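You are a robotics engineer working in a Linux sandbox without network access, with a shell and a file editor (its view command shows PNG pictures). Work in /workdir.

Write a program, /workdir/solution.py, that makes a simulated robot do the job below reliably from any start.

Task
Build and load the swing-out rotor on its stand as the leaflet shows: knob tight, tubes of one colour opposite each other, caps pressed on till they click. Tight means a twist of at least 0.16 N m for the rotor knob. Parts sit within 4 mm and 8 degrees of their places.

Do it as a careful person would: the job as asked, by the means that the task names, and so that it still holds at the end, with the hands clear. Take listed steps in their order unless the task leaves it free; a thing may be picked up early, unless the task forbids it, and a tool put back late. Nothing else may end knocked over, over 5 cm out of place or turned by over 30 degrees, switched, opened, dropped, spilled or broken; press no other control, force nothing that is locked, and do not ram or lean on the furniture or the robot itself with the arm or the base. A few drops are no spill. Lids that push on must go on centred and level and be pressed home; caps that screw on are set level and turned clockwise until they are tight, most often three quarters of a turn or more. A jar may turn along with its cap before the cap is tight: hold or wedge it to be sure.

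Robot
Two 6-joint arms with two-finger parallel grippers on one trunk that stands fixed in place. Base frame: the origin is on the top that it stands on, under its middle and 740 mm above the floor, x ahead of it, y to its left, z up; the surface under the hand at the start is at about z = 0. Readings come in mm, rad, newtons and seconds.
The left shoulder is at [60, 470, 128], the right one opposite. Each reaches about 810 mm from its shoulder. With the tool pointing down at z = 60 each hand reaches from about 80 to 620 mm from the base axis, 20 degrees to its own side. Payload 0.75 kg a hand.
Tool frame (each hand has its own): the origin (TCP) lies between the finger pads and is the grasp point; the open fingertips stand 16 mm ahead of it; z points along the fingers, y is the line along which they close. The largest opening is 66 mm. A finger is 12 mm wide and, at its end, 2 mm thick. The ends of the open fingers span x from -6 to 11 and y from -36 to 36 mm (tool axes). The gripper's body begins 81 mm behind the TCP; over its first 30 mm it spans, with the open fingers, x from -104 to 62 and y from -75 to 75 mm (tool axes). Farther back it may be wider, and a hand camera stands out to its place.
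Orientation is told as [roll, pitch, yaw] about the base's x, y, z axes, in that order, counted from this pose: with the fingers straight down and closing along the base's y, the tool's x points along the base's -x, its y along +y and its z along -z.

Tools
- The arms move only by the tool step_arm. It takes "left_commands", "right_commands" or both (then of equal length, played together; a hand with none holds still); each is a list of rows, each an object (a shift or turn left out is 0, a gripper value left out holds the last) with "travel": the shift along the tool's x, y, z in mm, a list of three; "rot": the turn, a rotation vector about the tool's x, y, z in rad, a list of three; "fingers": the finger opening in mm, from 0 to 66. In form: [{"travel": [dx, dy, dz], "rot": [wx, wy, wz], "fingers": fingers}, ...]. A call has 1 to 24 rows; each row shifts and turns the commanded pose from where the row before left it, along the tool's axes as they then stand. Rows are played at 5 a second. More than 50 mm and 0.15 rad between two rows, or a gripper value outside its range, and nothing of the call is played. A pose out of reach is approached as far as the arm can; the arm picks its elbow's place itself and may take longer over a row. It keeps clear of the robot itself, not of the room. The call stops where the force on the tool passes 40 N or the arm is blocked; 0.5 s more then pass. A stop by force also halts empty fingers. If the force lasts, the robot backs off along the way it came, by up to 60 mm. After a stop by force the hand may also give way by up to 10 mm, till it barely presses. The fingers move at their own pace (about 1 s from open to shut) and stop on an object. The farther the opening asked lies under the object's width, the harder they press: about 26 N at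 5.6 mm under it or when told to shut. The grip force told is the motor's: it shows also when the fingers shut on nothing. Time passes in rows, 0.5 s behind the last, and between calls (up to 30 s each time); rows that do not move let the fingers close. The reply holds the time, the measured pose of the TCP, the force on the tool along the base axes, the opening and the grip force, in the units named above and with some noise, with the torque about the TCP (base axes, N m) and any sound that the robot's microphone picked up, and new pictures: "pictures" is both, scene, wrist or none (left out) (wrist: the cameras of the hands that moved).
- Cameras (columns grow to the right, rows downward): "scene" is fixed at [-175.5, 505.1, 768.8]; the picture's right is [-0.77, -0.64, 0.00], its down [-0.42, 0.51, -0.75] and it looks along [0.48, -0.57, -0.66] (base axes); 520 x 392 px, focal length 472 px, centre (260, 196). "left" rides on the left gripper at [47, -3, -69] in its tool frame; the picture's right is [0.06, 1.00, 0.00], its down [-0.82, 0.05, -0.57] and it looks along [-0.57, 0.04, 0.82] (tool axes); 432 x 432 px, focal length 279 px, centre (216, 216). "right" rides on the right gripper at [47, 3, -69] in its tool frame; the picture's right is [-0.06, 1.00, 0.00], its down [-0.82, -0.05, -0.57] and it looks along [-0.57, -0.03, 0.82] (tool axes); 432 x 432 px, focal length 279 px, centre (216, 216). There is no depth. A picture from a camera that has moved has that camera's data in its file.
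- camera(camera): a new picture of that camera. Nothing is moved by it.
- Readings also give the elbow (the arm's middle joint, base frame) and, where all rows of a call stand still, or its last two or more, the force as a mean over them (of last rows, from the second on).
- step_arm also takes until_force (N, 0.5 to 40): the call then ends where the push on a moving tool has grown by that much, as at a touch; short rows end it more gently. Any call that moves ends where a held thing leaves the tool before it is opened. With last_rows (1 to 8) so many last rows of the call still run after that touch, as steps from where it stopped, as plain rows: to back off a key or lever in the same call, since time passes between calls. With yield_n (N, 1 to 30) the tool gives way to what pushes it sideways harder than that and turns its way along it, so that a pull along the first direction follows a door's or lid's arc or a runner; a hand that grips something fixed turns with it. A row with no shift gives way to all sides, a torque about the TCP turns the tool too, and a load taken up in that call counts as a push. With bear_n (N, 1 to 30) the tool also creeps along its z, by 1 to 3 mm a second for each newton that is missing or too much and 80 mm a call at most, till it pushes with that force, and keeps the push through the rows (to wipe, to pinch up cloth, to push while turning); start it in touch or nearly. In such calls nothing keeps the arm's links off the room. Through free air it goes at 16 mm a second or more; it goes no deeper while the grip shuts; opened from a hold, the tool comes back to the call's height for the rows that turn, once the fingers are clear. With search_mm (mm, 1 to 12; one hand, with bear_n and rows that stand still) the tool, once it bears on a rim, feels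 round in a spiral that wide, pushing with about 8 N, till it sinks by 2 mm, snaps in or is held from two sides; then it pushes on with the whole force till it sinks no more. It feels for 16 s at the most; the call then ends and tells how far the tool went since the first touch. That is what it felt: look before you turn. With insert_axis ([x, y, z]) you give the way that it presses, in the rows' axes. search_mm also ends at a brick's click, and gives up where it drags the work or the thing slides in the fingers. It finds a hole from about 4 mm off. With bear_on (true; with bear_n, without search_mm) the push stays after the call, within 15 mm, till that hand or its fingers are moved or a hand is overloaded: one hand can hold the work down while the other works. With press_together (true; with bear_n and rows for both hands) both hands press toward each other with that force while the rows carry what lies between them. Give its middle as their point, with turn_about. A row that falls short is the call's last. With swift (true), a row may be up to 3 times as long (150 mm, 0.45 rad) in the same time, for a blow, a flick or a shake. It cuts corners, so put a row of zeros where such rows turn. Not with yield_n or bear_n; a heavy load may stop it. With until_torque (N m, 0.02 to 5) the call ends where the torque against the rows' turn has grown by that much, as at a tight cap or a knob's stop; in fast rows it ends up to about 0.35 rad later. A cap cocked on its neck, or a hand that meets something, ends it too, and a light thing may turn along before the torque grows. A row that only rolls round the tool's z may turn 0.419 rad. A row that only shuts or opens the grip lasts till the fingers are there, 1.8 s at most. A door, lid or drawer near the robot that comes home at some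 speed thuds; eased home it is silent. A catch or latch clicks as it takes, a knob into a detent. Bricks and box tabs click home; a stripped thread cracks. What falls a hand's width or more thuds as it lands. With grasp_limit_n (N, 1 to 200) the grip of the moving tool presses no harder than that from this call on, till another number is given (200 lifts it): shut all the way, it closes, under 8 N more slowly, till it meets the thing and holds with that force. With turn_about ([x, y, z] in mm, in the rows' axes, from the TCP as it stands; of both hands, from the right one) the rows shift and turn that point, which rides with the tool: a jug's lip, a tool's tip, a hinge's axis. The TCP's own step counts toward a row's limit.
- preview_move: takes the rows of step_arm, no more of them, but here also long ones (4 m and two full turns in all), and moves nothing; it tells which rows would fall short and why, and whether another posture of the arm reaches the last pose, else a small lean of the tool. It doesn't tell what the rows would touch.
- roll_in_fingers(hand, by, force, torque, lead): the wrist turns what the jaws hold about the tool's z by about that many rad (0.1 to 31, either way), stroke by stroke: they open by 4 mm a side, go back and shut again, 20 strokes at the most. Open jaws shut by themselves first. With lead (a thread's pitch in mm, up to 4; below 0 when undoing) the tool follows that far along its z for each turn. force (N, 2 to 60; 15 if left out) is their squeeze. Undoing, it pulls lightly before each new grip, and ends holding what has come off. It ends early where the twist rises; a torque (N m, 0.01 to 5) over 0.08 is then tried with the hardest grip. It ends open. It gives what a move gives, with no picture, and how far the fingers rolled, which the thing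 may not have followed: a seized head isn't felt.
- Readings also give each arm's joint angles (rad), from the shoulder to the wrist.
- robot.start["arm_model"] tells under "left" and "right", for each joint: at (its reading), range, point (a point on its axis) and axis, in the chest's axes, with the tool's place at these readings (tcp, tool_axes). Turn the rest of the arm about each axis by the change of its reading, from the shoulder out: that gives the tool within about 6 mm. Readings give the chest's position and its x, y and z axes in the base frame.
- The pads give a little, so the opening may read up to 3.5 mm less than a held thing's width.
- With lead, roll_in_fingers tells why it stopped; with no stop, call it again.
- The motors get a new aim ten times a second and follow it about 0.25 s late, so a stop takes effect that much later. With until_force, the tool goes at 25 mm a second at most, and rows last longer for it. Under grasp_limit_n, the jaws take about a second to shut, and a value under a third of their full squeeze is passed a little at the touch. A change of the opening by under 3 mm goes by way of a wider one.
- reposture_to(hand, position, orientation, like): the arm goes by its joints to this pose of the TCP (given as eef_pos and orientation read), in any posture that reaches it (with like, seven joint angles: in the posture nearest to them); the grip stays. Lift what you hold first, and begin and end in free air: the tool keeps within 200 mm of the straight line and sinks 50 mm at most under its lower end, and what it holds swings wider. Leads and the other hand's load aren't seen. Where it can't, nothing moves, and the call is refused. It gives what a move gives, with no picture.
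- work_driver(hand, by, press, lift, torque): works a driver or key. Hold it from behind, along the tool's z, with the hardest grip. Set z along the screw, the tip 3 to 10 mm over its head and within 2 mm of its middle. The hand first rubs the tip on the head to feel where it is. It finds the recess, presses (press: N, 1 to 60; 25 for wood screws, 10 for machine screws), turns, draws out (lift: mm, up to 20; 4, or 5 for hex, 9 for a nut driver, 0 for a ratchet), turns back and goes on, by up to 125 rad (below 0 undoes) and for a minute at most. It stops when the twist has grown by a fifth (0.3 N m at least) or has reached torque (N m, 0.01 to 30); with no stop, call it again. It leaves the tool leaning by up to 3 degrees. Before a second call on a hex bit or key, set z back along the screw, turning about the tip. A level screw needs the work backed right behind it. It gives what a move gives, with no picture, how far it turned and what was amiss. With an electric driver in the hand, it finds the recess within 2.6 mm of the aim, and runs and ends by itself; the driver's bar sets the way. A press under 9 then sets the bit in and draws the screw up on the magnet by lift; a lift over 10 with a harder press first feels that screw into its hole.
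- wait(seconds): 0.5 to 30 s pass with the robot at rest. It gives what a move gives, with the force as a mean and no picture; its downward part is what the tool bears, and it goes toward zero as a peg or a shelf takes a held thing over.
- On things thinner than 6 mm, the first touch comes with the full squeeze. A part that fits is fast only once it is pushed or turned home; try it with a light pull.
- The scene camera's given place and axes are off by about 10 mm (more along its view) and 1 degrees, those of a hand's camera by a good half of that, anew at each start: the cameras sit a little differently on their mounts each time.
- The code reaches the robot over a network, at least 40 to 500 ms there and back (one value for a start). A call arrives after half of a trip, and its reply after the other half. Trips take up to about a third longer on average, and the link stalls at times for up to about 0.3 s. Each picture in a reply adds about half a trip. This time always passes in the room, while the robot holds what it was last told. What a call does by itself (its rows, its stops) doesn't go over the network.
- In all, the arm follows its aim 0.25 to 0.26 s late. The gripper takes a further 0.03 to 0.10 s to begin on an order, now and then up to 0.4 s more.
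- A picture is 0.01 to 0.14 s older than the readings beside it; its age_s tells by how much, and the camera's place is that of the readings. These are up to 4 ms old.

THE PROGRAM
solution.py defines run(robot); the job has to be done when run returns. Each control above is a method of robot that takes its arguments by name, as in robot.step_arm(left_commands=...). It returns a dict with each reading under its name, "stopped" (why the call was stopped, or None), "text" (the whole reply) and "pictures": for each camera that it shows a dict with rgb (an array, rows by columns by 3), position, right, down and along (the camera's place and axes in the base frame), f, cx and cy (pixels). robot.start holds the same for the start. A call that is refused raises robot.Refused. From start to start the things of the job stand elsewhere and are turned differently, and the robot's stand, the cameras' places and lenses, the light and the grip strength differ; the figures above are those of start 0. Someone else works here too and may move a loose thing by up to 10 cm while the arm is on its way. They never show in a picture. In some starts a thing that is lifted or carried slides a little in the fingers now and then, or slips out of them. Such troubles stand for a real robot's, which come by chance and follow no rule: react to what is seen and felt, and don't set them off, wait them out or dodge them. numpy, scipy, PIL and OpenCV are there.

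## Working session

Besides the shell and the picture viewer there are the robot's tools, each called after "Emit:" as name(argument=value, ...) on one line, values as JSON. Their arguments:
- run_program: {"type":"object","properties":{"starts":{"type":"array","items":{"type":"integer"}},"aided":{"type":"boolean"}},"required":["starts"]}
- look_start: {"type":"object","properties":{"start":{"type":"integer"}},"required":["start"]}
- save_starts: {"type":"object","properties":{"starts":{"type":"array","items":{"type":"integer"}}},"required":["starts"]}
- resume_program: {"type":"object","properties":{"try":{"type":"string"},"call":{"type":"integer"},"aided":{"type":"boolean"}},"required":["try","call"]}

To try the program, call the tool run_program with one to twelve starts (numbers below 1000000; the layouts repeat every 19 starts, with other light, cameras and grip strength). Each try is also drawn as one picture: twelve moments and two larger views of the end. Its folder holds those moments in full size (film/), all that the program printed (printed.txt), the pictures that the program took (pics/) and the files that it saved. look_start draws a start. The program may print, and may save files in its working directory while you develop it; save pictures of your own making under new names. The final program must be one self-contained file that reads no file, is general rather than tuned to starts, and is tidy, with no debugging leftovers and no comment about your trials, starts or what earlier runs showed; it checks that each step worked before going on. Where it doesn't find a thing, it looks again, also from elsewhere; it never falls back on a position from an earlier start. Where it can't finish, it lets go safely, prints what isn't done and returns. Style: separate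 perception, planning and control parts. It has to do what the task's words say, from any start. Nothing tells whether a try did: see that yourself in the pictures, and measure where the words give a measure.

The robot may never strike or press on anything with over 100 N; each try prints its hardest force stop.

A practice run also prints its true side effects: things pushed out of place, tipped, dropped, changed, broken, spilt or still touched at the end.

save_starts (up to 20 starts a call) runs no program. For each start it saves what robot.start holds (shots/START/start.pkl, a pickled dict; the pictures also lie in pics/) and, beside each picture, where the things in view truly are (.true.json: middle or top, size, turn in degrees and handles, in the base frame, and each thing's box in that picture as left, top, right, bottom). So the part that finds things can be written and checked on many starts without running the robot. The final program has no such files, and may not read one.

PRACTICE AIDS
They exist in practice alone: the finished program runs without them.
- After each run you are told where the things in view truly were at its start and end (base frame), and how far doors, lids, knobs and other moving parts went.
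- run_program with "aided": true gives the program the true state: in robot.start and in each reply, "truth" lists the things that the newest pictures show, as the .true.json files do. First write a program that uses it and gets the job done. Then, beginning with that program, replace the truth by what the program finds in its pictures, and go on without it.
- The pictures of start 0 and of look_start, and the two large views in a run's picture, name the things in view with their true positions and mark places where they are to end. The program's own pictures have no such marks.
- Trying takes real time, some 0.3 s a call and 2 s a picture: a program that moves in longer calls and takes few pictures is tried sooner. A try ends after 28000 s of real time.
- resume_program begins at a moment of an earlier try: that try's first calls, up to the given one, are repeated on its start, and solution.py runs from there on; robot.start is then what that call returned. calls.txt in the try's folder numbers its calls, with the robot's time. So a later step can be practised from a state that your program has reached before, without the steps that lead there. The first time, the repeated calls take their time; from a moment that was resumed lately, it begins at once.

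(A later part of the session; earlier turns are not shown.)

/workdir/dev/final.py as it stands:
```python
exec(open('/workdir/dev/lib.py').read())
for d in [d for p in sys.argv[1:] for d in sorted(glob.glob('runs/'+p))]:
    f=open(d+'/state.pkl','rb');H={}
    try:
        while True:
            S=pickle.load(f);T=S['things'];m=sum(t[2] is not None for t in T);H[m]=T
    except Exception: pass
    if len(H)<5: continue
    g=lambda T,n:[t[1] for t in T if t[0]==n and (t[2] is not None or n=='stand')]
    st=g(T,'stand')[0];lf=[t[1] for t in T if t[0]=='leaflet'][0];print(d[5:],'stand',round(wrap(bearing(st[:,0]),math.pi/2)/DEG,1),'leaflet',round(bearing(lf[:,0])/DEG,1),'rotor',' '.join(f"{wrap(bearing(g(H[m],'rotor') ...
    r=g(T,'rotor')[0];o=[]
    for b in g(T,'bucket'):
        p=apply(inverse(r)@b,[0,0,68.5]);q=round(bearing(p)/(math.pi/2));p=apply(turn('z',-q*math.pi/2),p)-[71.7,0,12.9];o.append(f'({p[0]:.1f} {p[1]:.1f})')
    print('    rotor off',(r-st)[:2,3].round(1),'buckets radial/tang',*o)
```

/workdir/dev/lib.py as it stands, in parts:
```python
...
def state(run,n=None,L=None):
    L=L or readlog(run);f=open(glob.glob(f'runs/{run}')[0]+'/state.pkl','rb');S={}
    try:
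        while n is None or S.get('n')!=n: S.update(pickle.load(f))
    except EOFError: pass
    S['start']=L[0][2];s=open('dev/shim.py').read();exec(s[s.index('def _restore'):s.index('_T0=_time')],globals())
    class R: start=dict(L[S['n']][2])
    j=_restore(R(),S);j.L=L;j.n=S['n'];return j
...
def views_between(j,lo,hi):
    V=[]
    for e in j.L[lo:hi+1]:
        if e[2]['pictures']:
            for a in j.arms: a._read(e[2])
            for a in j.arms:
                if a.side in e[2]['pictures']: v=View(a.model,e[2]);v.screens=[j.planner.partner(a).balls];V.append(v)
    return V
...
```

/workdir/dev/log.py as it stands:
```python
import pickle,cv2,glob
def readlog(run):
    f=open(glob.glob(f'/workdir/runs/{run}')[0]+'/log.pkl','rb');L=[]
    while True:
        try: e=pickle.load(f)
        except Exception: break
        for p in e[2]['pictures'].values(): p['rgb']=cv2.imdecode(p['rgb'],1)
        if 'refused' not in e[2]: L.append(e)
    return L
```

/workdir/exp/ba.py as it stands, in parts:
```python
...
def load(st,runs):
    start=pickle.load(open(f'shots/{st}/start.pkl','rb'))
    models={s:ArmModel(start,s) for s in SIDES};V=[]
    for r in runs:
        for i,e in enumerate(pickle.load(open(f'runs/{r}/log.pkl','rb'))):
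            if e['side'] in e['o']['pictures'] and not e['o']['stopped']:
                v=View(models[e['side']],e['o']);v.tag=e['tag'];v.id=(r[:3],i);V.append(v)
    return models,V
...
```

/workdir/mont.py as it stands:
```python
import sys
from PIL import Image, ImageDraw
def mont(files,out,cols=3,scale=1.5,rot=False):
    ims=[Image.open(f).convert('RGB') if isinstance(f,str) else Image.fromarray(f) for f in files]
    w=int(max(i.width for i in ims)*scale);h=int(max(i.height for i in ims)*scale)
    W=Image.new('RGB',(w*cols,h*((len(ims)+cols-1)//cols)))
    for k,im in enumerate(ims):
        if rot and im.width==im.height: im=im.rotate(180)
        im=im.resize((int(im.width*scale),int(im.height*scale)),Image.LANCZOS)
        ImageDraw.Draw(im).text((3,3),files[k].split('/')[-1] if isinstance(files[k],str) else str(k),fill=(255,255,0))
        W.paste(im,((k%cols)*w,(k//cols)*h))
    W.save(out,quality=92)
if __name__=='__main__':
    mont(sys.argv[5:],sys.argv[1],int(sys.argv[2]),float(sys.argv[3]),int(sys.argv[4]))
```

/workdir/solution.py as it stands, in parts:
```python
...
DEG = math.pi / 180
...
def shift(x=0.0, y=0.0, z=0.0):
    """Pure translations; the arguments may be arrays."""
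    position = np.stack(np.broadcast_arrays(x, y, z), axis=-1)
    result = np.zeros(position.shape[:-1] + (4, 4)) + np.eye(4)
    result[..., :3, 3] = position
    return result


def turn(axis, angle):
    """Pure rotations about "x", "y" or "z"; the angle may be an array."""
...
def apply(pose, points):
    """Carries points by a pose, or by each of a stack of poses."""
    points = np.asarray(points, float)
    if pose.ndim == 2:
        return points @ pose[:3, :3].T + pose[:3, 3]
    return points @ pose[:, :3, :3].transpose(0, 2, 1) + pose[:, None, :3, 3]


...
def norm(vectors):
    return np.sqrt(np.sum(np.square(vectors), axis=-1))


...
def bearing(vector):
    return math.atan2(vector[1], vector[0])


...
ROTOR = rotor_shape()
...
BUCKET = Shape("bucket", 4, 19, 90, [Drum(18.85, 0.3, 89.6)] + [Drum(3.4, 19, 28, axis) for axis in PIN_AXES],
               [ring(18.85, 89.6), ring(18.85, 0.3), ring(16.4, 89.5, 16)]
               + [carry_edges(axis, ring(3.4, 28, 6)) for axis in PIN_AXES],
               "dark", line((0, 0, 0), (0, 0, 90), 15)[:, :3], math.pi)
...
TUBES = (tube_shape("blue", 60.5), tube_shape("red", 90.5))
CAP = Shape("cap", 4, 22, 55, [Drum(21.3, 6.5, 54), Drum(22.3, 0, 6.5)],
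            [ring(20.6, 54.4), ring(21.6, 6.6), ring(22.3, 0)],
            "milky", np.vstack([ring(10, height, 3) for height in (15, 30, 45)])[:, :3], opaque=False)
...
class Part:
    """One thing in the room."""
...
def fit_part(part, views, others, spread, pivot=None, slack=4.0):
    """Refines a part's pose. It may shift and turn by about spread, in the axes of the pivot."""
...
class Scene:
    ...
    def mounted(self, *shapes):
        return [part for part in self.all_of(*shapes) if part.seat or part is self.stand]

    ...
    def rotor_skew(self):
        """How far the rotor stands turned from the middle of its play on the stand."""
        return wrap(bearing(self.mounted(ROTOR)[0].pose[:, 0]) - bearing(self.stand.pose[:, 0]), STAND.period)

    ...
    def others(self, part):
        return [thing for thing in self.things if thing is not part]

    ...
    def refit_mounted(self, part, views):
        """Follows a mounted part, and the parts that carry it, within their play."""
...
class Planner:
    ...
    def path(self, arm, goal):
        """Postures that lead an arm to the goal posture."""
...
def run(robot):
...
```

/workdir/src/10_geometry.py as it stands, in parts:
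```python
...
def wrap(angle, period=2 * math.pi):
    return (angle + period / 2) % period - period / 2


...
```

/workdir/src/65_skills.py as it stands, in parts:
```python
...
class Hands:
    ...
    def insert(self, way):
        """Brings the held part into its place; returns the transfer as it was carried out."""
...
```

Emit:
run_program(starts=[102,103,105,106,107,108,109,110,111,112])

```text
start 102: the program ran to its end; ended at 3482 s after 1617 calls; force stops 0; side effects: none; picture: runs/024_start102/film.png
truly, at the start (base frame, mm): rotor middle [431.0, 236.0, 19.0], turned 95.0 degrees; brass collar middle [334.0, -6.0, 6.0], turned 40.0 degrees; rotor bucket middle [142.0, -167.0, 45.0], turned -123.0 degrees; tube adapter middle [224.0, -232.0, 50.0], turned 33.0 degrees; red sample tube middle [208.0, 242.0, 65.0], turned -60.0 degrees; rotor bucket middle [217.0, 42.0, 45.0], turned -34.0 degrees; tube adapter middle [395.0, -244.0, 50.0], turned -138.0 degrees; blue sample tube middle [250.0, 169.0, 65.0], turned -60.0 degrees; rotor bucket middle [271.0, -99.0, 45.0], turned -74.0 degrees; tube adapter middle [350.0, -164.0, 50.0], turned -28.0 degrees; red sample tube middle [229.0, 206.0, 65.0], turned -60.0 degrees; rotor bucket middle [232.0, -169.0, 45.0], turned 97.0 degrees; tube adapter middle [318.0, -321.0, 50.0], turned 163.0 degrees; blue sample tube middle [270.0, 133.0, 65.0], turned -60.0 degrees; rotor knob middle [407.0, 25.0, 14.0], turned 123.0 degrees; bucket cap middle [291.0, -463.0, 28.0], turned 21.0 degrees
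truly, at the end (base frame, mm): rotor middle [347.0, -90.0, 95.0], turned -179.0 degrees; brass collar middle [347.0, -89.0, 120.0], turned -111.0 degrees; rotor bucket middle [419.0, -90.0, 65.0], turned 180.0 degrees; tube adapter middle [346.0, -17.0, 74.0], turned -62.0 degrees; red sample tube middle [348.0, -160.0, 90.0], turned -136.0 degrees; rotor bucket middle [347.0, -18.0, 65.0], turned 90.0 degrees; tube adapter middle [419.0, -90.0, 74.0], turned 115.0 degrees; blue sample tube middle [275.0, -89.0, 90.0], turned -177.0 degrees; rotor bucket middle [349.0, -161.0, 65.0], turned 91.0 degrees; tube adapter middle [349.0, -160.0, 74.0], turned 125.0 degrees; red sample tube middle [346.0, -16.0, 90.0], turned -139.0 degrees; rotor bucket middle [275.0, -90.0, 65.0], turned 0.0 degrees; tube adapter middle [275.0, -90.0, 74.0], turned 103.0 degrees; blue sample tube middle [419.0, -90.0, 90.0], turned -74.0 degrees; rotor knob middle [347.0, -90.0, 140.0], turned 38.0 degrees; bucket cap middle [275.0, -90.0, 130.0], turned -38.0 degrees
Trouble: the collar is not where it was
Trouble: the knob slipped out of the fingers
Trouble: the knob is not where it was
Trouble: the fingers did not get round the knob
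Trouble: the knob is not where it was
Trouble: the knob is not where it was
Trouble: the knob did not stay where it was put
Trouble: the bucket slipped out of the fingers
The rotor is built and loaded.

start 103: the program ran to its end; ended at 1248 s after 657 calls; force stops 0; side effects: none; picture: runs/024_start103/film.png
truly, at the start (base frame, mm): rotor middle [289.0, 91.0, 19.0], turned 84.0 degrees; brass collar middle [226.0, -40.0, 6.0], turned -3.0 degrees; rotor bucket middle [374.0, -89.0, 45.0], turned -108.0 degrees; tube adapter middle [242.0, -288.0, 50.0], turned 25.0 degrees; red sample tube middle [48.0, 194.0, 65.0], turned -55.0 degrees; rotor bucket middle [115.0, -24.0, 45.0], turned 96.0 degrees; tube adapter middle [236.0, -409.0, 50.0], turned -151.0 degrees; blue sample tube middle [96.0, 125.0, 65.0], turned -55.0 degrees; rotor bucket middle [120.0, -267.0, 45.0], turned -129.0 degrees; tube adapter middle [218.0, -201.0, 50.0], turned 13.0 degrees; red sample tube middle [72.0, 160.0, 65.0], turned -55.0 degrees; rotor bucket middle [329.0, -299.0, 45.0], turned 31.0 degrees; tube adapter middle [230.0, -487.0, 50.0], turned -125.0 degrees; blue sample tube middle [120.0, 91.0, 65.0], turned -55.0 degrees; rotor knob middle [36.0, -89.0, 14.0], turned -5.0 degrees; bucket cap middle [478.0, -347.0, 28.0], turned 156.0 degrees
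truly, at the end (base frame, mm): rotor middle [297.0, -90.0, 95.0], turned 90.0 degrees; brass collar middle [297.0, -90.0, 120.0], turned 173.0 degrees; rotor bucket middle [298.0, -161.0, 65.0], turned -90.0 degrees; tube adapter middle [297.0, -18.0, 74.0], turned -64.0 degrees; red sample tube middle [296.0, -18.0, 90.0], turned 95.0 degrees; rotor bucket middle [370.0, -89.0, 65.0], turned 180.0 degrees; tube adapter middle [370.0, -89.0, 74.0], turned 103.0 degrees; blue sample tube middle [371.0, -88.0, 90.0], turned -82.0 degrees; rotor bucket middle [225.0, -89.0, 65.0], turned -1.0 degrees; tube adapter middle [298.0, -161.0, 74.0], turned 28.0 degrees; red sample tube middle [298.0, -160.0, 90.0], turned -55.0 degrees; rotor bucket middle [297.0, -18.0, 65.0], turned 90.0 degrees; tube adapter middle [226.0, -89.0, 74.0], turned 11.0 degrees; blue sample tube middle [226.0, -88.0, 90.0], turned -66.0 degrees; rotor knob middle [297.0, -90.0, 140.0], turned -137.0 degrees; bucket cap middle [297.0, -18.0, 130.0], turned 128.0 degrees
The rotor is built and loaded.

start 105: the program ran to its end; ended at 1200 s after 645 calls; force stops 0; side effects: none; picture: runs/024_start105/film.png
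truly, at the start (base frame, mm): rotor middle [414.0, 173.0, 19.0], turned -88.0 degrees; brass collar middle [308.0, -6.0, 6.0], turned 4.0 degrees; rotor bucket middle [406.0, -6.0, 45.0], turned -35.0 degrees; tube adapter middle [222.0, -97.0, 50.0], turned 141.0 degrees; red sample tube middle [282.0, 202.0, 65.0], turned -119.0 degrees; rotor bucket middle [448.0, -346.0, 45.0], turned -117.0 degrees; tube adapter middle [231.0, -238.0, 50.0], turned 0.0 degrees; blue sample tube middle [241.0, 129.0, 65.0], turned -119.0 degrees; rotor bucket middle [379.0, -195.0, 45.0], turned -148.0 degrees; tube adapter middle [279.0, -376.0, 50.0], turned -8.0 degrees; red sample tube middle [262.0, 166.0, 65.0], turned -119.0 degrees; rotor bucket middle [441.0, -438.0, 45.0], turned 63.0 degrees; tube adapter middle [292.0, -283.0, 50.0], turned 168.0 degrees; blue sample tube middle [221.0, 93.0, 65.0], turned -119.0 degrees; rotor knob middle [473.0, -254.0, 14.0], turned 166.0 degrees; bucket cap middle [147.0, -281.0, 28.0], turned -73.0 degrees
truly, at the end (base frame, mm): rotor middle [397.0, -90.0, 95.0], turned 0.0 degrees; brass collar middle [397.0, -90.0, 120.0], turned 78.0 degrees; rotor bucket middle [470.0, -90.0, 65.0], turned 0.0 degrees; tube adapter middle [469.0, -90.0, 74.0], turned 178.0 degrees; red sample tube middle [398.0, -16.0, 90.0], turned 135.0 degrees; rotor bucket middle [326.0, -90.0, 65.0], turned 0.0 degrees; tube adapter middle [397.0, -163.0, 74.0], turned -136.0 degrees; blue sample tube middle [470.0, -91.0, 90.0], turned -145.0 degrees; rotor bucket middle [397.0, -17.0, 65.0], turned -89.0 degrees; tube adapter middle [398.0, -17.0, 74.0], turned -54.0 degrees; red sample tube middle [397.0, -164.0, 90.0], turned 167.0 degrees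; rotor bucket middle [397.0, -162.0, 65.0], turned 90.0 degrees; tube adapter middle [326.0, -91.0, 74.0], turned -57.0 degrees; blue sample tube middle [326.0, -91.0, 90.0], turned -133.0 degrees; rotor knob middle [397.0, -90.0, 140.0], turned -69.0 degrees; bucket cap middle [397.0, -17.0, 130.0], turned 167.0 degrees
The rotor is built and loaded.

start 106: the program ran to its end; ended at 1206 s after 650 calls; force stops 0; side effects: none; picture: runs/024_start106/film.png
truly, at the start (base frame, mm): rotor middle [410.0, 159.0, 19.0], turned -173.0 degrees; brass collar middle [262.0, -56.0, 6.0], turned -100.0 degrees; rotor bucket middle [169.0, -46.0, 45.0], turned 101.0 degrees; tube adapter middle [628.0, -386.0, 50.0], turned -107.0 degrees; red sample tube middle [263.0, 162.0, 65.0], turned -90.0 degrees; rotor bucket middle [329.0, -323.0, 45.0], turned -54.0 degrees; tube adapter middle [405.0, -349.0, 50.0], turned -19.0 degrees; blue sample tube middle [263.0, 78.0, 65.0], turned -90.0 degrees; rotor bucket middle [433.0, -30.0, 45.0], turned -154.0 degrees; tube adapter middle [389.0, -449.0, 50.0], turned 75.0 degrees; red sample tube middle [263.0, 120.0, 65.0], turned -90.0 degrees; rotor bucket middle [428.0, -210.0, 45.0], turned -136.0 degrees; tube adapter middle [209.0, -439.0, 50.0], turned 108.0 degrees; blue sample tube middle [263.0, 36.0, 65.0], turned -90.0 degrees; rotor knob middle [165.0, 61.0, 14.0], turned -60.0 degrees; bucket cap middle [299.0, -244.0, 28.0], turned -9.0 degrees
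truly, at the end (base frame, mm): rotor middle [397.0, -140.0, 95.0], turned -91.0 degrees; brass collar middle [397.0, -140.0, 120.0], turned -71.0 degrees; rotor bucket middle [325.0, -138.0, 65.0], turned -2.0 degrees; tube adapter middle [467.0, -143.0, 74.0], turned -151.0 degrees; red sample tube middle [394.0, -211.0, 90.0], turned -180.0 degrees; rotor bucket middle [397.0, -69.0, 65.0], turned -91.0 degrees; tube adapter middle [326.0, -139.0, 74.0], turned 21.0 degrees; blue sample tube middle [467.0, -144.0, 90.0], turned -108.0 degrees; rotor bucket middle [395.0, -212.0, 65.0], turned -91.0 degrees; tube adapter middle [395.0, -212.0, 74.0], turned -66.0 degrees; red sample tube middle [397.0, -69.0, 90.0], turned -120.0 degrees; rotor bucket middle [469.0, -143.0, 65.0], turned 179.0 degrees; tube adapter middle [397.0, -68.0, 74.0], turned 23.0 degrees; blue sample tube middle [326.0, -139.0, 90.0], turned -107.0 degrees; rotor knob middle [397.0, -140.0, 140.0], turned -27.0 degrees; bucket cap middle [325.0, -138.0, 130.0], turned 111.0 degrees
The rotor is built and loaded.

start 107: the program ran to its end; ended at 1309 s after 690 calls; force stops 0; side effects: none; picture: runs/024_start107/film.png
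truly, at the start (base frame, mm): rotor middle [414.0, 132.0, 19.0], turned -92.0 degrees; brass collar middle [137.0, 214.0, 6.0], turned 61.0 degrees; rotor bucket middle [374.0, -27.0, 45.0], turned 120.0 degrees; tube adapter middle [183.0, -57.0, 50.0], turned 108.0 degrees; red sample tube middle [265.0, 177.0, 65.0], turned -84.0 degrees; rotor bucket middle [394.0, -322.0, 45.0], turned 0.0 degrees; tube adapter middle [295.0, -241.0, 50.0], turned -154.0 degrees; blue sample tube middle [274.0, 93.0, 65.0], turned -84.0 degrees; rotor bucket middle [229.0, -455.0, 45.0], turned 168.0 degrees; tube adapter middle [181.0, -540.0, 50.0], turned -21.0 degrees; red sample tube middle [269.0, 135.0, 65.0], turned -84.0 degrees; rotor bucket middle [141.0, -255.0, 45.0], turned 30.0 degrees; tube adapter middle [212.0, -341.0, 50.0], turned -151.0 degrees; blue sample tube middle [279.0, 51.0, 65.0], turned -84.0 degrees; rotor knob middle [288.0, -126.0, 14.0], turned -14.0 degrees; bucket cap middle [356.0, -438.0, 28.0], turned -91.0 degrees
truly, at the end (base frame, mm): rotor middle [397.0, -140.0, 95.0], turned -1.0 degrees; brass collar middle [397.0, -140.0, 120.0], turned 63.0 degrees; rotor bucket middle [396.0, -69.0, 65.0], turned 90.0 degrees; tube adapter middle [396.0, -69.0, 74.0], turned 59.0 degrees; red sample tube middle [395.0, -68.0, 90.0], turned -144.0 degrees; rotor bucket middle [324.0, -141.0, 65.0], turned -1.0 degrees; tube adapter middle [324.0, -141.0, 74.0], turned -136.0 degrees; blue sample tube middle [323.0, -141.0, 90.0], turned -114.0 degrees; rotor bucket middle [395.0, -213.0, 65.0], turned 89.0 degrees; tube adapter middle [468.0, -143.0, 74.0], turned 157.0 degrees; red sample tube middle [395.0, -214.0, 90.0], turned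 -114.0 degrees; rotor bucket middle [468.0, -142.0, 65.0], turned 179.0 degrees; tube adapter middle [395.0, -213.0, 74.0], turned 75.0 degrees; blue sample tube middle [467.0, -142.0, 90.0], turned -116.0 degrees; rotor knob middle [397.0, -140.0, 140.0], turned 122.0 degrees; bucket cap middle [395.0, -213.0, 130.0], turned 74.0 degrees
The rotor is built and loaded.

start 108: the program ran to its end; ended at 1802 s after 875 calls; force stops 0; side effects: none; picture: runs/024_start108/film.png
truly, at the start (base frame, mm): rotor middle [424.0, 33.0, 19.0], turned -92.0 degrees; brass collar middle [386.0, -263.0, 6.0], turned -43.0 degrees; rotor bucket middle [472.0, -231.0, 45.0], turned 93.0 degrees; tube adapter middle [265.0, -298.0, 50.0], turned 29.0 degrees; red sample tube middle [235.0, 109.0, 65.0], turned -80.0 degrees; rotor bucket middle [118.0, -138.0, 45.0], turned 173.0 degrees; tube adapter middle [343.0, -469.0, 50.0], turned -14.0 degrees; blue sample tube middle [250.0, 26.0, 65.0], turned -80.0 degrees; rotor bucket middle [224.0, -481.0, 45.0], turned -124.0 degrees; tube adapter middle [564.0, -547.0, 50.0], turned 114.0 degrees; red sample tube middle [243.0, 68.0, 65.0], turned -80.0 degrees; rotor bucket middle [324.0, -355.0, 45.0], turned -92.0 degrees; tube adapter middle [460.0, -318.0, 50.0], turned 62.0 degrees; blue sample tube middle [257.0, -15.0, 65.0], turned -80.0 degrees; rotor knob middle [288.0, -197.0, 14.0], turned -139.0 degrees; bucket cap middle [345.0, -576.0, 28.0], turned 42.0 degrees
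truly, at the end (base frame, mm): rotor middle [397.0, -190.0, 95.0], turned -91.0 degrees; brass collar middle [397.0, -190.0, 120.0], turned -53.0 degrees; rotor bucket middle [325.0, -189.0, 65.0], turned 1.0 degrees; tube adapter middle [470.0, -189.0, 74.0], turned 157.0 degrees; red sample tube middle [397.0, -119.0, 90.0], turned -111.0 degrees; rotor bucket middle [398.0, -262.0, 65.0], turned 91.0 degrees; tube adapter middle [398.0, -262.0, 74.0], turned -102.0 degrees; blue sample tube middle [470.0, -189.0, 90.0], turned -109.0 degrees; rotor bucket middle [397.0, -118.0, 65.0], turned -89.0 degrees; tube adapter middle [397.0, -119.0, 74.0], turned -80.0 degrees; red sample tube middle [399.0, -262.0, 90.0], turned -154.0 degrees; rotor bucket middle [469.0, -189.0, 65.0], turned -179.0 degrees; tube adapter middle [325.0, -190.0, 74.0], turned -49.0 degrees; blue sample tube middle [325.0, -189.0, 90.0], turned -96.0 degrees; rotor knob middle [397.0, -190.0, 140.0], turned 7.0 degrees; bucket cap middle [398.0, -262.0, 130.0], turned -28.0 degrees
Trouble: the bucket slipped out of the fingers
Trouble: the bucket slipped out of the fingers
The rotor is built and loaded.

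start 109: the program ran to its end; ended at 1692 s after 724 calls; force stops 0; side effects: none; picture: runs/024_start109/film.png
truly, at the start (base frame, mm): rotor middle [353.0, 148.0, 19.0], turned -85.0 degrees; brass collar middle [290.0, -2.0, 6.0], turned -98.0 degrees; rotor bucket middle [104.0, -96.0, 45.0], turned 143.0 degrees; tube adapter middle [264.0, -77.0, 50.0], turned 7.0 degrees; red sample tube middle [114.0, 176.0, 65.0], turned -57.0 degrees; rotor bucket middle [223.0, -435.0, 45.0], turned 14.0 degrees; tube adapter middle [356.0, -412.0, 50.0], turned -148.0 degrees; blue sample tube middle [160.0, 106.0, 65.0], turned -57.0 degrees; rotor bucket middle [53.0, -290.0, 45.0], turned -51.0 degrees; tube adapter middle [414.0, -131.0, 50.0], turned -37.0 degrees; red sample tube middle [137.0, 141.0, 65.0], turned -57.0 degrees; rotor bucket middle [419.0, -353.0, 45.0], turned -175.0 degrees; tube adapter middle [411.0, -56.0, 50.0], turned 111.0 degrees; blue sample tube middle [183.0, 70.0, 65.0], turned -57.0 degrees; rotor knob middle [273.0, -188.0, 14.0], turned 122.0 degrees; bucket cap middle [353.0, -175.0, 28.0], turned -7.0 degrees
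truly, at the end (base frame, mm): rotor middle [347.0, -90.0, 95.0], turned 179.0 degrees; brass collar middle [347.0, -90.0, 120.0], turned -157.0 degrees; rotor bucket middle [275.0, -90.0, 65.0], turned 180.0 degrees; tube adapter middle [349.0, -18.0, 74.0], turned -84.0 degrees; red sample tube middle [349.0, -18.0, 90.0], turned 5.0 degrees; rotor bucket middle [348.0, -161.0, 65.0], turned -91.0 degrees; tube adapter middle [276.0, -90.0, 74.0], turned 17.0 degrees; blue sample tube middle [421.0, -90.0, 90.0], turned -103.0 degrees; rotor bucket middle [419.0, -90.0, 65.0], turned -179.0 degrees; tube adapter middle [347.0, -161.0, 74.0], turned 82.0 degrees; red sample tube middle [347.0, -162.0, 90.0], turned -101.0 degrees; rotor bucket middle [349.0, -17.0, 65.0], turned 90.0 degrees; tube adapter middle [420.0, -89.0, 74.0], turned -54.0 degrees; blue sample tube middle [276.0, -91.0, 90.0], turned -73.0 degrees; rotor knob middle [347.0, -90.0, 140.0], turned -4.0 degrees; bucket cap middle [348.0, -161.0, 130.0], turned 9.0 degrees
The rotor is built and loaded.

start 110: the program ran to its end; ended at 1465 s after 639 calls; force stops 0; side effects: none; picture: runs/024_start110/film.png
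truly, at the start (base frame, mm): rotor middle [395.0, 153.0, 19.0], turned 3.0 degrees; brass collar middle [165.0, -53.0, 6.0], turned 89.0 degrees; rotor bucket middle [158.0, -159.0, 45.0], turned -147.0 degrees; tube adapter middle [210.0, -268.0, 50.0], turned -31.0 degrees; red sample tube middle [248.0, 174.0, 65.0], turned -87.0 degrees; rotor bucket middle [374.0, -12.0, 45.0], turned -68.0 degrees; tube adapter middle [204.0, -511.0, 50.0], turned -64.0 degrees; blue sample tube middle [252.0, 90.0, 65.0], turned -87.0 degrees; rotor bucket middle [324.0, -117.0, 45.0], turned -157.0 degrees; tube adapter middle [471.0, -307.0, 50.0], turned -119.0 degrees; red sample tube middle [250.0, 132.0, 65.0], turned -87.0 degrees; rotor bucket middle [300.0, -194.0, 45.0], turned -72.0 degrees; tube adapter middle [342.0, -428.0, 50.0], turned -77.0 degrees; blue sample tube middle [254.0, 48.0, 65.0], turned -87.0 degrees; rotor knob middle [287.0, -280.0, 14.0], turned 112.0 degrees; bucket cap middle [253.0, -422.0, 28.0], turned -32.0 degrees
truly, at the end (base frame, mm): rotor middle [397.0, -140.0, 95.0], turned 90.0 degrees; brass collar middle [397.0, -140.0, 120.0], turned 74.0 degrees; rotor bucket middle [470.0, -140.0, 65.0], turned 1.0 degrees; tube adapter middle [326.0, -142.0, 74.0], turned 78.0 degrees; red sample tube middle [398.0, -67.0, 90.0], turned -130.0 degrees; rotor bucket middle [397.0, -212.0, 65.0], turned 90.0 degrees; tube adapter middle [470.0, -140.0, 74.0], turned -142.0 degrees; blue sample tube middle [470.0, -141.0, 90.0], turned -120.0 degrees; rotor bucket middle [326.0, -141.0, 65.0], turned 0.0 degrees; tube adapter middle [397.0, -68.0, 74.0], turned -104.0 degrees; red sample tube middle [396.0, -213.0, 90.0], turned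 -118.0 degrees; rotor bucket middle [397.0, -68.0, 65.0], turned 92.0 degrees; tube adapter middle [396.0, -212.0, 74.0], turned -169.0 degrees; blue sample tube middle [326.0, -143.0, 90.0], turned -113.0 degrees; rotor knob middle [397.0, -140.0, 140.0], turned 159.0 degrees; bucket cap middle [397.0, -68.0, 130.0], turned -120.0 degrees
The rotor is built and loaded.

start 111: the program ran to its end; ended at 1513 s after 752 calls; force stops 0; side effects: none; picture: runs/024_start111/film.png
truly, at the start (base frame, mm): rotor middle [471.0, 183.0, 19.0], turned 100.0 degrees; brass collar middle [282.0, -229.0, 6.0], turned 127.0 degrees; rotor bucket middle [86.0, -142.0, 45.0], turned 84.0 degrees; tube adapter middle [319.0, -159.0, 50.0], turned 79.0 degrees; red sample tube middle [245.0, 215.0, 65.0], turned -58.0 degrees; rotor bucket middle [217.0, -245.0, 45.0], turned 177.0 degrees; tube adapter middle [254.0, -556.0, 50.0], turned -98.0 degrees; blue sample tube middle [290.0, 144.0, 65.0], turned -58.0 degrees; rotor bucket middle [479.0, 27.0, 45.0], turned 158.0 degrees; tube adapter middle [469.0, -98.0, 50.0], turned -156.0 degrees; red sample tube middle [267.0, 179.0, 65.0], turned -58.0 degrees; rotor bucket middle [265.0, -328.0, 45.0], turned -141.0 degrees; tube adapter middle [543.0, -461.0, 50.0], turned 27.0 degrees; blue sample tube middle [312.0, 108.0, 65.0], turned -58.0 degrees; rotor knob middle [399.0, -42.0, 14.0], turned -34.0 degrees; bucket cap middle [452.0, -547.0, 28.0], turned -135.0 degrees
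truly, at the end (base frame, mm): rotor middle [397.0, -140.0, 95.0], turned 90.0 degrees; brass collar middle [397.0, -140.0, 120.0], turned 82.0 degrees; rotor bucket middle [398.0, -212.0, 65.0], turned -90.0 degrees; tube adapter middle [470.0, -139.0, 74.0], turned -115.0 degrees; red sample tube middle [395.0, -67.0, 90.0], turned -147.0 degrees; rotor bucket middle [469.0, -139.0, 65.0], turned -180.0 degrees; tube adapter middle [398.0, -213.0, 74.0], turned 128.0 degrees; blue sample tube middle [326.0, -139.0, 90.0], turned -113.0 degrees; rotor bucket middle [395.0, -68.0, 65.0], turned 91.0 degrees; tube adapter middle [325.0, -139.0, 74.0], turned 145.0 degrees; red sample tube middle [398.0, -214.0, 90.0], turned -163.0 degrees; rotor bucket middle [325.0, -139.0, 65.0], turned 1.0 degrees; tube adapter middle [395.0, -68.0, 74.0], turned 89.0 degrees; blue sample tube middle [470.0, -140.0, 90.0], turned -88.0 degrees; rotor knob middle [397.0, -140.0, 140.0], turned 176.0 degrees; bucket cap middle [398.0, -212.0, 130.0], turned 75.0 degrees
The rotor is built and loaded.

start 112: the program ran to its end; ended at 1158 s after 616 calls; force stops 0; side effects: none; picture: runs/024_start112/film.png
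truly, at the start (base frame, mm): rotor middle [495.0, 240.0, 19.0], turned 0.0 degrees; brass collar middle [233.0, -27.0, 6.0], turned 132.0 degrees; rotor bucket middle [182.0, -137.0, 45.0], turned 119.0 degrees; tube adapter middle [266.0, -404.0, 50.0], turned 32.0 degrees; red sample tube middle [248.0, 214.0, 65.0], turned -91.0 degrees; rotor bucket middle [329.0, 68.0, 45.0], turned -9.0 degrees; tube adapter middle [568.0, -424.0, 50.0], turned 91.0 degrees; blue sample tube middle [247.0, 130.0, 65.0], turned -91.0 degrees; rotor bucket middle [419.0, -251.0, 45.0], turned 52.0 degrees; tube adapter middle [219.0, -209.0, 50.0], turned -36.0 degrees; red sample tube middle [247.0, 172.0, 65.0], turned -91.0 degrees; rotor bucket middle [492.0, -255.0, 45.0], turned 0.0 degrees; tube adapter middle [596.0, -363.0, 50.0], turned 97.0 degrees; blue sample tube middle [246.0, 88.0, 65.0], turned -91.0 degrees; rotor knob middle [300.0, -95.0, 14.0], turned -170.0 degrees; bucket cap middle [134.0, -270.0, 28.0], turned -39.0 degrees
truly, at the end (base frame, mm): rotor middle [397.0, -90.0, 95.0], turned -91.0 degrees; brass collar middle [397.0, -90.0, 120.0], turned 112.0 degrees; rotor bucket middle [325.0, -89.0, 65.0], turned 180.0 degrees; tube adapter middle [395.0, -163.0, 74.0], turned -22.0 degrees; red sample tube middle [399.0, -16.0, 90.0], turned -137.0 degrees; rotor bucket middle [399.0, -17.0, 65.0], turned 89.0 degrees; tube adapter middle [468.0, -90.0, 74.0], turned 124.0 degrees; blue sample tube middle [468.0, -91.0, 90.0], turned -123.0 degrees; rotor bucket middle [396.0, -162.0, 65.0], turned 89.0 degrees; tube adapter middle [325.0, -89.0, 74.0], turned 82.0 degrees; red sample tube middle [395.0, -162.0, 90.0], turned -177.0 degrees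; rotor bucket middle [469.0, -90.0, 65.0], turned 0.0 degrees; tube adapter middle [399.0, -17.0, 74.0], turned 174.0 degrees; blue sample tube middle [325.0, -90.0, 90.0], turned -108.0 degrees; rotor knob middle [397.0, -90.0, 140.0], turned -47.0 degrees; bucket cap middle [399.0, -17.0, 130.0], turned 62.0 degrees
The rotor is built and loaded.
```

```bash
cd /workdir; cp solution.py bak/final_024.py; cat > /tmp/sk.py <<'E'
exec(open('/workdir/dev/lib.py').read())
def note(*a): pass
def one(run):
    L=readlog(run);txt=open(f'runs/{run}/printed.txt').read()
    n=int(re.findall(r'\[(\d+) \d+s\] SKEW',txt)[-1]);pics=[k for k in range(n+1) if L[k][2]['pictures']][-4:]
    j=state(run,pics[0]-1,L);V=views_between(j,pics[0],n);sc=j.scene;c=sc.stand.foot
    T=[t for k in pics for t in L[k][2].get('truth') or []];tc=[np.array(t['centre']) for t in T if t['name']=='rotor'][0]
    sc.refit_mounted(sc.mounted(ROTOR)[0],V)
    def rt(d):
        q=round(bearing(d)/(math.pi/2));return apply(turn('z',-q*math.pi/2),d)[:2]-[71.7,0]
    out=[]
    for kind,names in ((TUBES,'sample'),((BUCKET,),'rotor bucket'),((CAP,),'rotor bucket')):
        o=[]
        for p in sc.mounted(*kind):
            f=fit_part(p,V,sc.others(p),[1.5,1.5,.3,0,0,0],shift(*p.top),3.)
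            m=Part(p.shape,f.pose).middle;t=min((t for t in T if names in t['name']),key=lambda t:norm((m-t['centre'])[:2]))
            o.append(f"{rt(p.middle-c)[1]:.1f}>{rt(m-c)[1]:.1f}/{rt(np.array(t['centre'])-tc)[1]:.0f}({f.support*100:.0f})")
        out.append(kind[0].name[-4:]+' '+' '.join(o))
    print(run[9:],round(sc.rotor_skew()/DEG,1),*out,sep='\n   ',flush=True)
from multiprocessing import Pool
Pool(2,maxtasksperchild=1).map(one,[os.path.basename(d) for d in sorted(glob.glob('runs/023*'))],1)
E
OMP_NUM_THREADS=1 python /tmp/sk.py; ls runs/024_start102/pics | head -5; head -c 600 runs/024_start102/pics/$(ls runs/024_start102/pics | grep json | sed -n 50p); sed -n 300,304p runs/024_start102/calls.txt
```

```text
101
   -0.1
   tube 1.6>-0.2/0(66) 2.0>2.3/2(69) -0.7>-0.6/-0(49) -0.1>-0.2/0(64)
   cket 1.9>2.0/0(53) 1.4>1.4/1(56) -0.6>-0.4/-0(46) -1.7>-1.1/-1(54)
   cap -0.9>-1.1/-0(60) -1.5>-1.0/-1(74) 1.1>0.2/0(65) 1.1>1.4/1(76)
100
   -0.3
   tube 2.3>2.6/2(70) -1.5>-1.9/1(54) 1.3>1.4/1(75) -1.7>-1.3/-2(50)
   cket -1.4>-1.4/-1(50) 0.5>1.0/1(61) -2.3>-3.1/0(54) 1.5>1.5/1(67)
   cap 0.7>1.0/1(83) -1.3>-1.4/-1(82) 1.2>1.3/1(75) -0.0>0.3/0(81)
93
   0.0
   tube -1.6>-1.5/-2(67) 1.2>0.4/1(69) 0.3>0.2/-0(72) 1.5>1.2/-1(37)
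   cket -0.4>-0.4/0(57) 1.0>1.0/1(66) -1.5>-1.2/-1(61) 2.2>2.2/0(49)
   cap 0.9>0.8/1(65) -0.5>-0.5/0(78) -1.3>-1.2/-1(77) -0.5>-0.1/0(54)
104
   1.1
   tube -0.7>-0.6/0(69) 2.7>3.4/3(77) -0.2>-0.1/2(39) -0.1>-0.1/1(56)
   cket 2.8>2.5/3(61) 0.6>0.8/3(49) 0.4>0.6/1(51) -0.5>-0.2/1(62)
   cap -0.1>-0.2/1(80) 3.1>3.1/3(81) 2.3>2.4/3(79) 0.5>0.7/1(77)
97
   0.1
   tube -0.2>-0.7/2(42) 3.1>3.2/3(79) -0.3>-0.3/-0(78) 1.0>1.0/1(75)
   cket 0.7>0.4/0(65) 3.1>2.9/3(64) 0.5>0.3/1(60) -1.0>-0.9/1(51)
   cap 0.3>0.3/1(79) 0.3>0.4/1(80) -0.1>0.4/0(81) 3.4>3.5/3(81)
94
   -0.9
   tube -1.9>-0.3/-0(69) 2.2>2.4/3(67) 0.0>-0.7/-1(63) -2.9>-2.3/-2(68)
   cket -2.0>-2.6/-1(53) 0.9>0.8/1(58) -0.0>-0.5/-1(53) -0.7>-0.8/-0(56)
   cap -0.6>-0.6/-1(76) -1.7>-1.6/-1(76) 0.3>0.4/1(65) -0.1>-0.1/-0(77)
98
   0.9
   tube 0.9>0.4/-1(49) 0.7>0.3/1(66) 1.5>2.2/3(71) -0.9>-0.1/-0(72)
   cket 0.7>1.0/2(61) 0.4>0.6/1(56) -0.6>-1.0/-0(52) 1.5>1.7/-1(46)
   cap 0.7>0.6/1(72) -0.6>-0.5/-0(73) 0.9>0.9/2(75) -0.8>-1.1/-1(70)
99
   -0.1
   tube -1.7>-2.3/-1(40) 1.8>1.2/-1(50) -2.0>-2.1/-2(62) 0.6>0.9/1(67)
   cket -0.2>0.2/0(45) -0.8>-1.0/0(41) 0.4>0.5/0(59) 2.1>2.3/-0(52)
   cap -0.5>-0.4/0(66) 0.3>0.5/0(70) 0.3>0.6/-0(65) -0.8>-1.0/0(73)
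000_left.json
000_left.png
000_right.json
000_right.png
000_scene.json
{"position": [372.6, 244.7, 305.4], "right": [0.9994, 0.03, 0.017], "down": [0.0139, -0.8021, 0.597], "along": [0.0315, -0.5964, -0.8021], "f": 279.4, "cx": 216.0, "cy": 216.0, "age_s": 0.111}300 615.5 s step_arm
301 617.3 s step_arm
302 619.0 s step_arm
303 620.6 s step_arm
304 621.9 s step_arm
```

View /workdir/runs/024_start102/film.png

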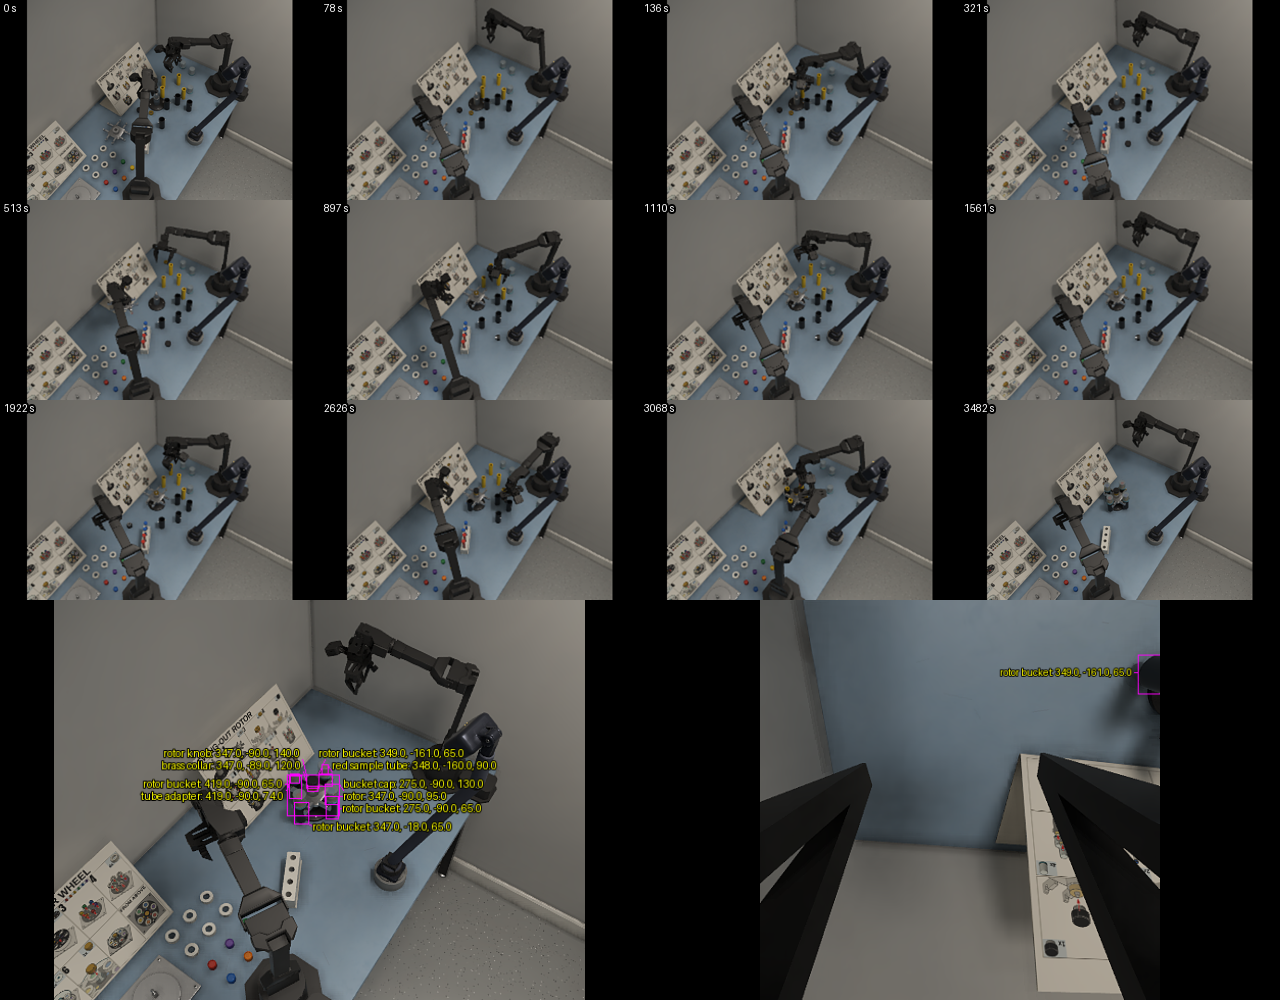

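```bash
cd /workdir && python dev/final.py '022*' '023*' | grep stand | awk '{printf "%s/%s ", $3,$5}'; echo; python - <<'E'
import glob,json,re,os
d='runs/024_start102/'
F=sorted(glob.glob(d+'pics/*.json'),key=lambda f:int(os.path.basename(f).split('_')[0]))
print(len(F),os.path.basename(F[-1]))
out=[]
for f in F:
    p=json.load(open(f))['position'];n=int(os.path.basename(f).split('_')[0])
    if p[2]<200 and 80<n<420: out.append(f"{os.path.basename(f)[:-5]}{[round(x) for x in p]}".replace(' ',''))
print(*out)
E
```

```text
-0.3/-0.2 -0.2/0.2 0.0/2.1 0.6/0.3 0.8/0.8 0.3/2.2 -0.5/-0.1 0.2/-0.0 0.6/-1.7 -0.0/-0.5 0.3/0.3 0.0/2.9 -0.1/2.1 -0.1/-0.1 0.7/-0.0 1.0/-0.6 -0.8/0.5 0.1/-0.4 
582 1690_left.json
116_right[368,-372,190] 137_left[146,166,200] 138_right[172,-78,186] 149_left[354,74,138] 150_right[25,-134,164] 158_left[57,95,114] 159_right[24,-135,164] 165_left[50,92,149] 166_right[24,-135,165] 171_right[352,-36,149] 260_right[356,-23,134] 268_right[487,-508,108] 276_right[487,-513,136] 279_left[513,301,116] 304_left[304,-28,145] 315_right[514,-499,143] 342_left[95,173,153] 343_right[367,-76,160] 350_left[87,91,120] 351_right[367,-77,158] 357_left[82,89,154] 358_right[367,-77,157] 363_right[143,31,154]
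```

```bash
cd /workdir && cat > /tmp/st.py <<'E'
exec(open('/workdir/dev/lib.py').read())
for d in sorted(glob.glob('runs/02[123]*')):
    f=open(d+'/state.pkl','rb');B=[]
    try:
        while True:
            T=pickle.load(f)['things'];b=round(wrap(bearing([t[1] for t in T if t[0]=='stand'][0][:,0]),math.pi/2)/DEG,1)
            if not B or B[-1]!=b: B.append(b)
    except EOFError: pass
    print(*B,sep='>',end='  ')
E
python /tmp/st.py; echo; python - <<'E'
import glob,json,re,os,cv2,sys,numpy as np
sys.path.insert(0,'/workdir')
from mont import mont
d='/workdir/runs/024_start102/'
F=sorted(glob.glob(d+'pics/*.json'),key=lambda f:int(os.path.basename(f).split('_')[0]))
ims=[]
for f in F:
    p=json.load(open(f))['position'];n=int(os.path.basename(f).split('_')[0])
    if p[2]<190 and 420<n<1130 and p[0]<300:
        im=cv2.imread(f[:-5]+'.png')[::-1,::-1];im=cv2.resize((255*(im/255.)**.7).astype(np.uint8),(260,260));cv2.putText(im,os.path.basename(f)[:-5],(2,255),0,.5,(0,255,255),1);ims.append(im[:,:,::-1].copy())
print(len(ims));mont(ims[:18],'/workdir/v/m.jpg',6,1)
E
```

```text
0.9>0.7  0.1>0.2>0.3>0.5  0.5>0.6  0.6>0.5  -1.0  -0.7>-0.8  -0.2>-0.1  -0.3>-0.4  -0.4>-0.3  -0.1>-0.2  0.1>-0.0  0.4>0.6  0.8  0.3  -0.4>-0.5  0.2  0.6  0.1>-0.0  0.2>0.3  0.0  0.0>-0.1  -0.4>-0.3>-0.1  0.6>0.7  0.9>1.0  -0.8  0.3>0.1  
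19
```

View /workdir/v/m.jpg

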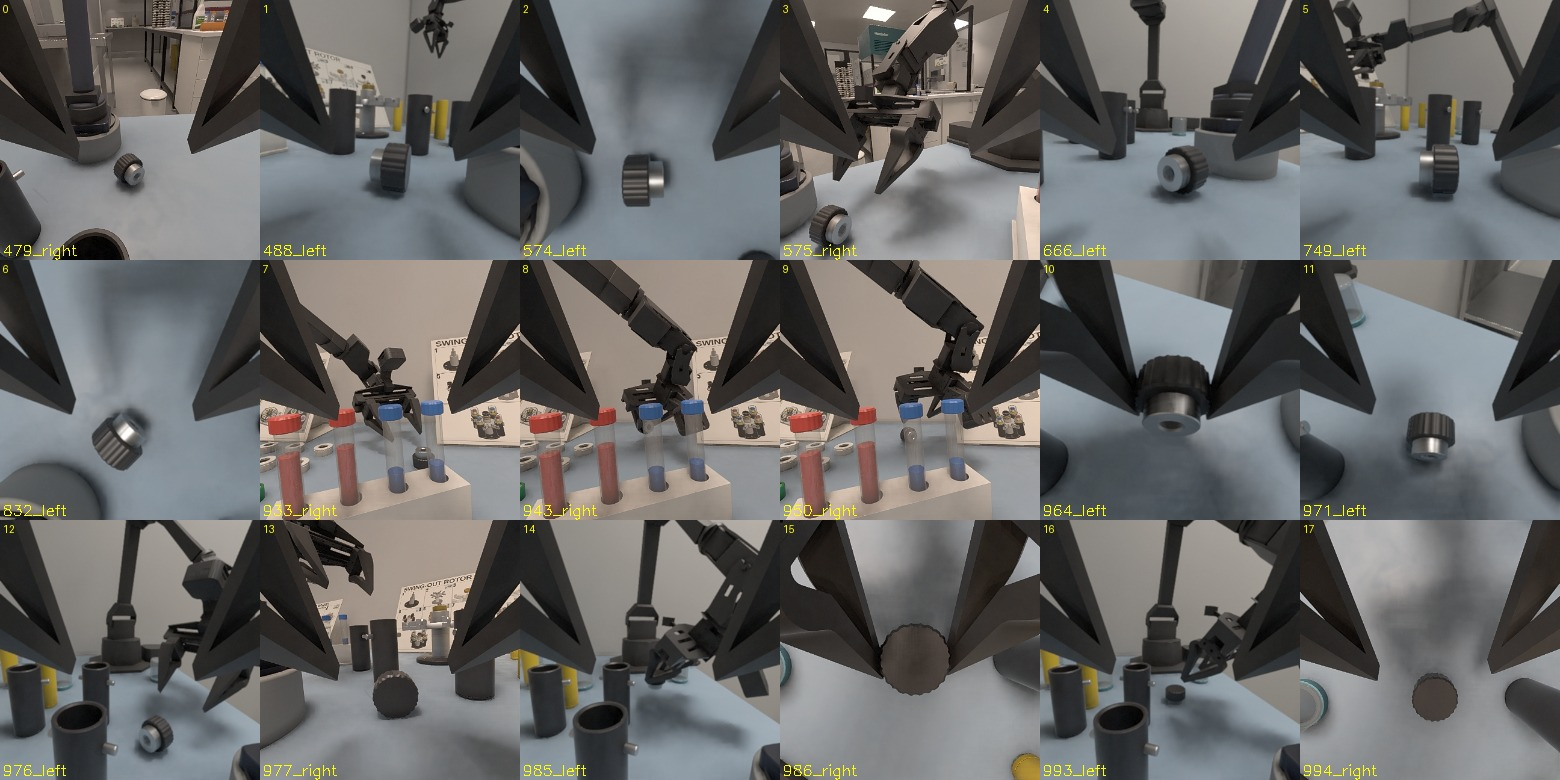

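```bash
cd /workdir && cmp solution.py bak/final_024.py && echo same && wc -l solution.py src/*.py && ls runs | tail -30
```

```text
same
  2795 solution.py
    22 src/00_head.py
   178 src/10_geometry.py
   313 src/20_shapes.py
    56 src/25_body.py
   145 src/30_views.py
   129 src/35_fitting.py
   165 src/40_calibration.py
   353 src/45_search.py
   267 src/48_scene.py
   478 src/50_planning.py
   206 src/60_control.py
   393 src/65_skills.py
   121 src/70_job.py
  5621 total
021_start81
021_start82
022_start83
022_start84
022_start85
022_start86
022_start87
022_start88
022_start89
022_start90
022_start91
022_start92
023_start100
023_start101
023_start104
023_start93
023_start94
023_start97
023_start98
023_start99
024_start102
024_start103
024_start105
024_start106
024_start107
024_start108
024_start109
024_start110
024_start111
024_start112
```

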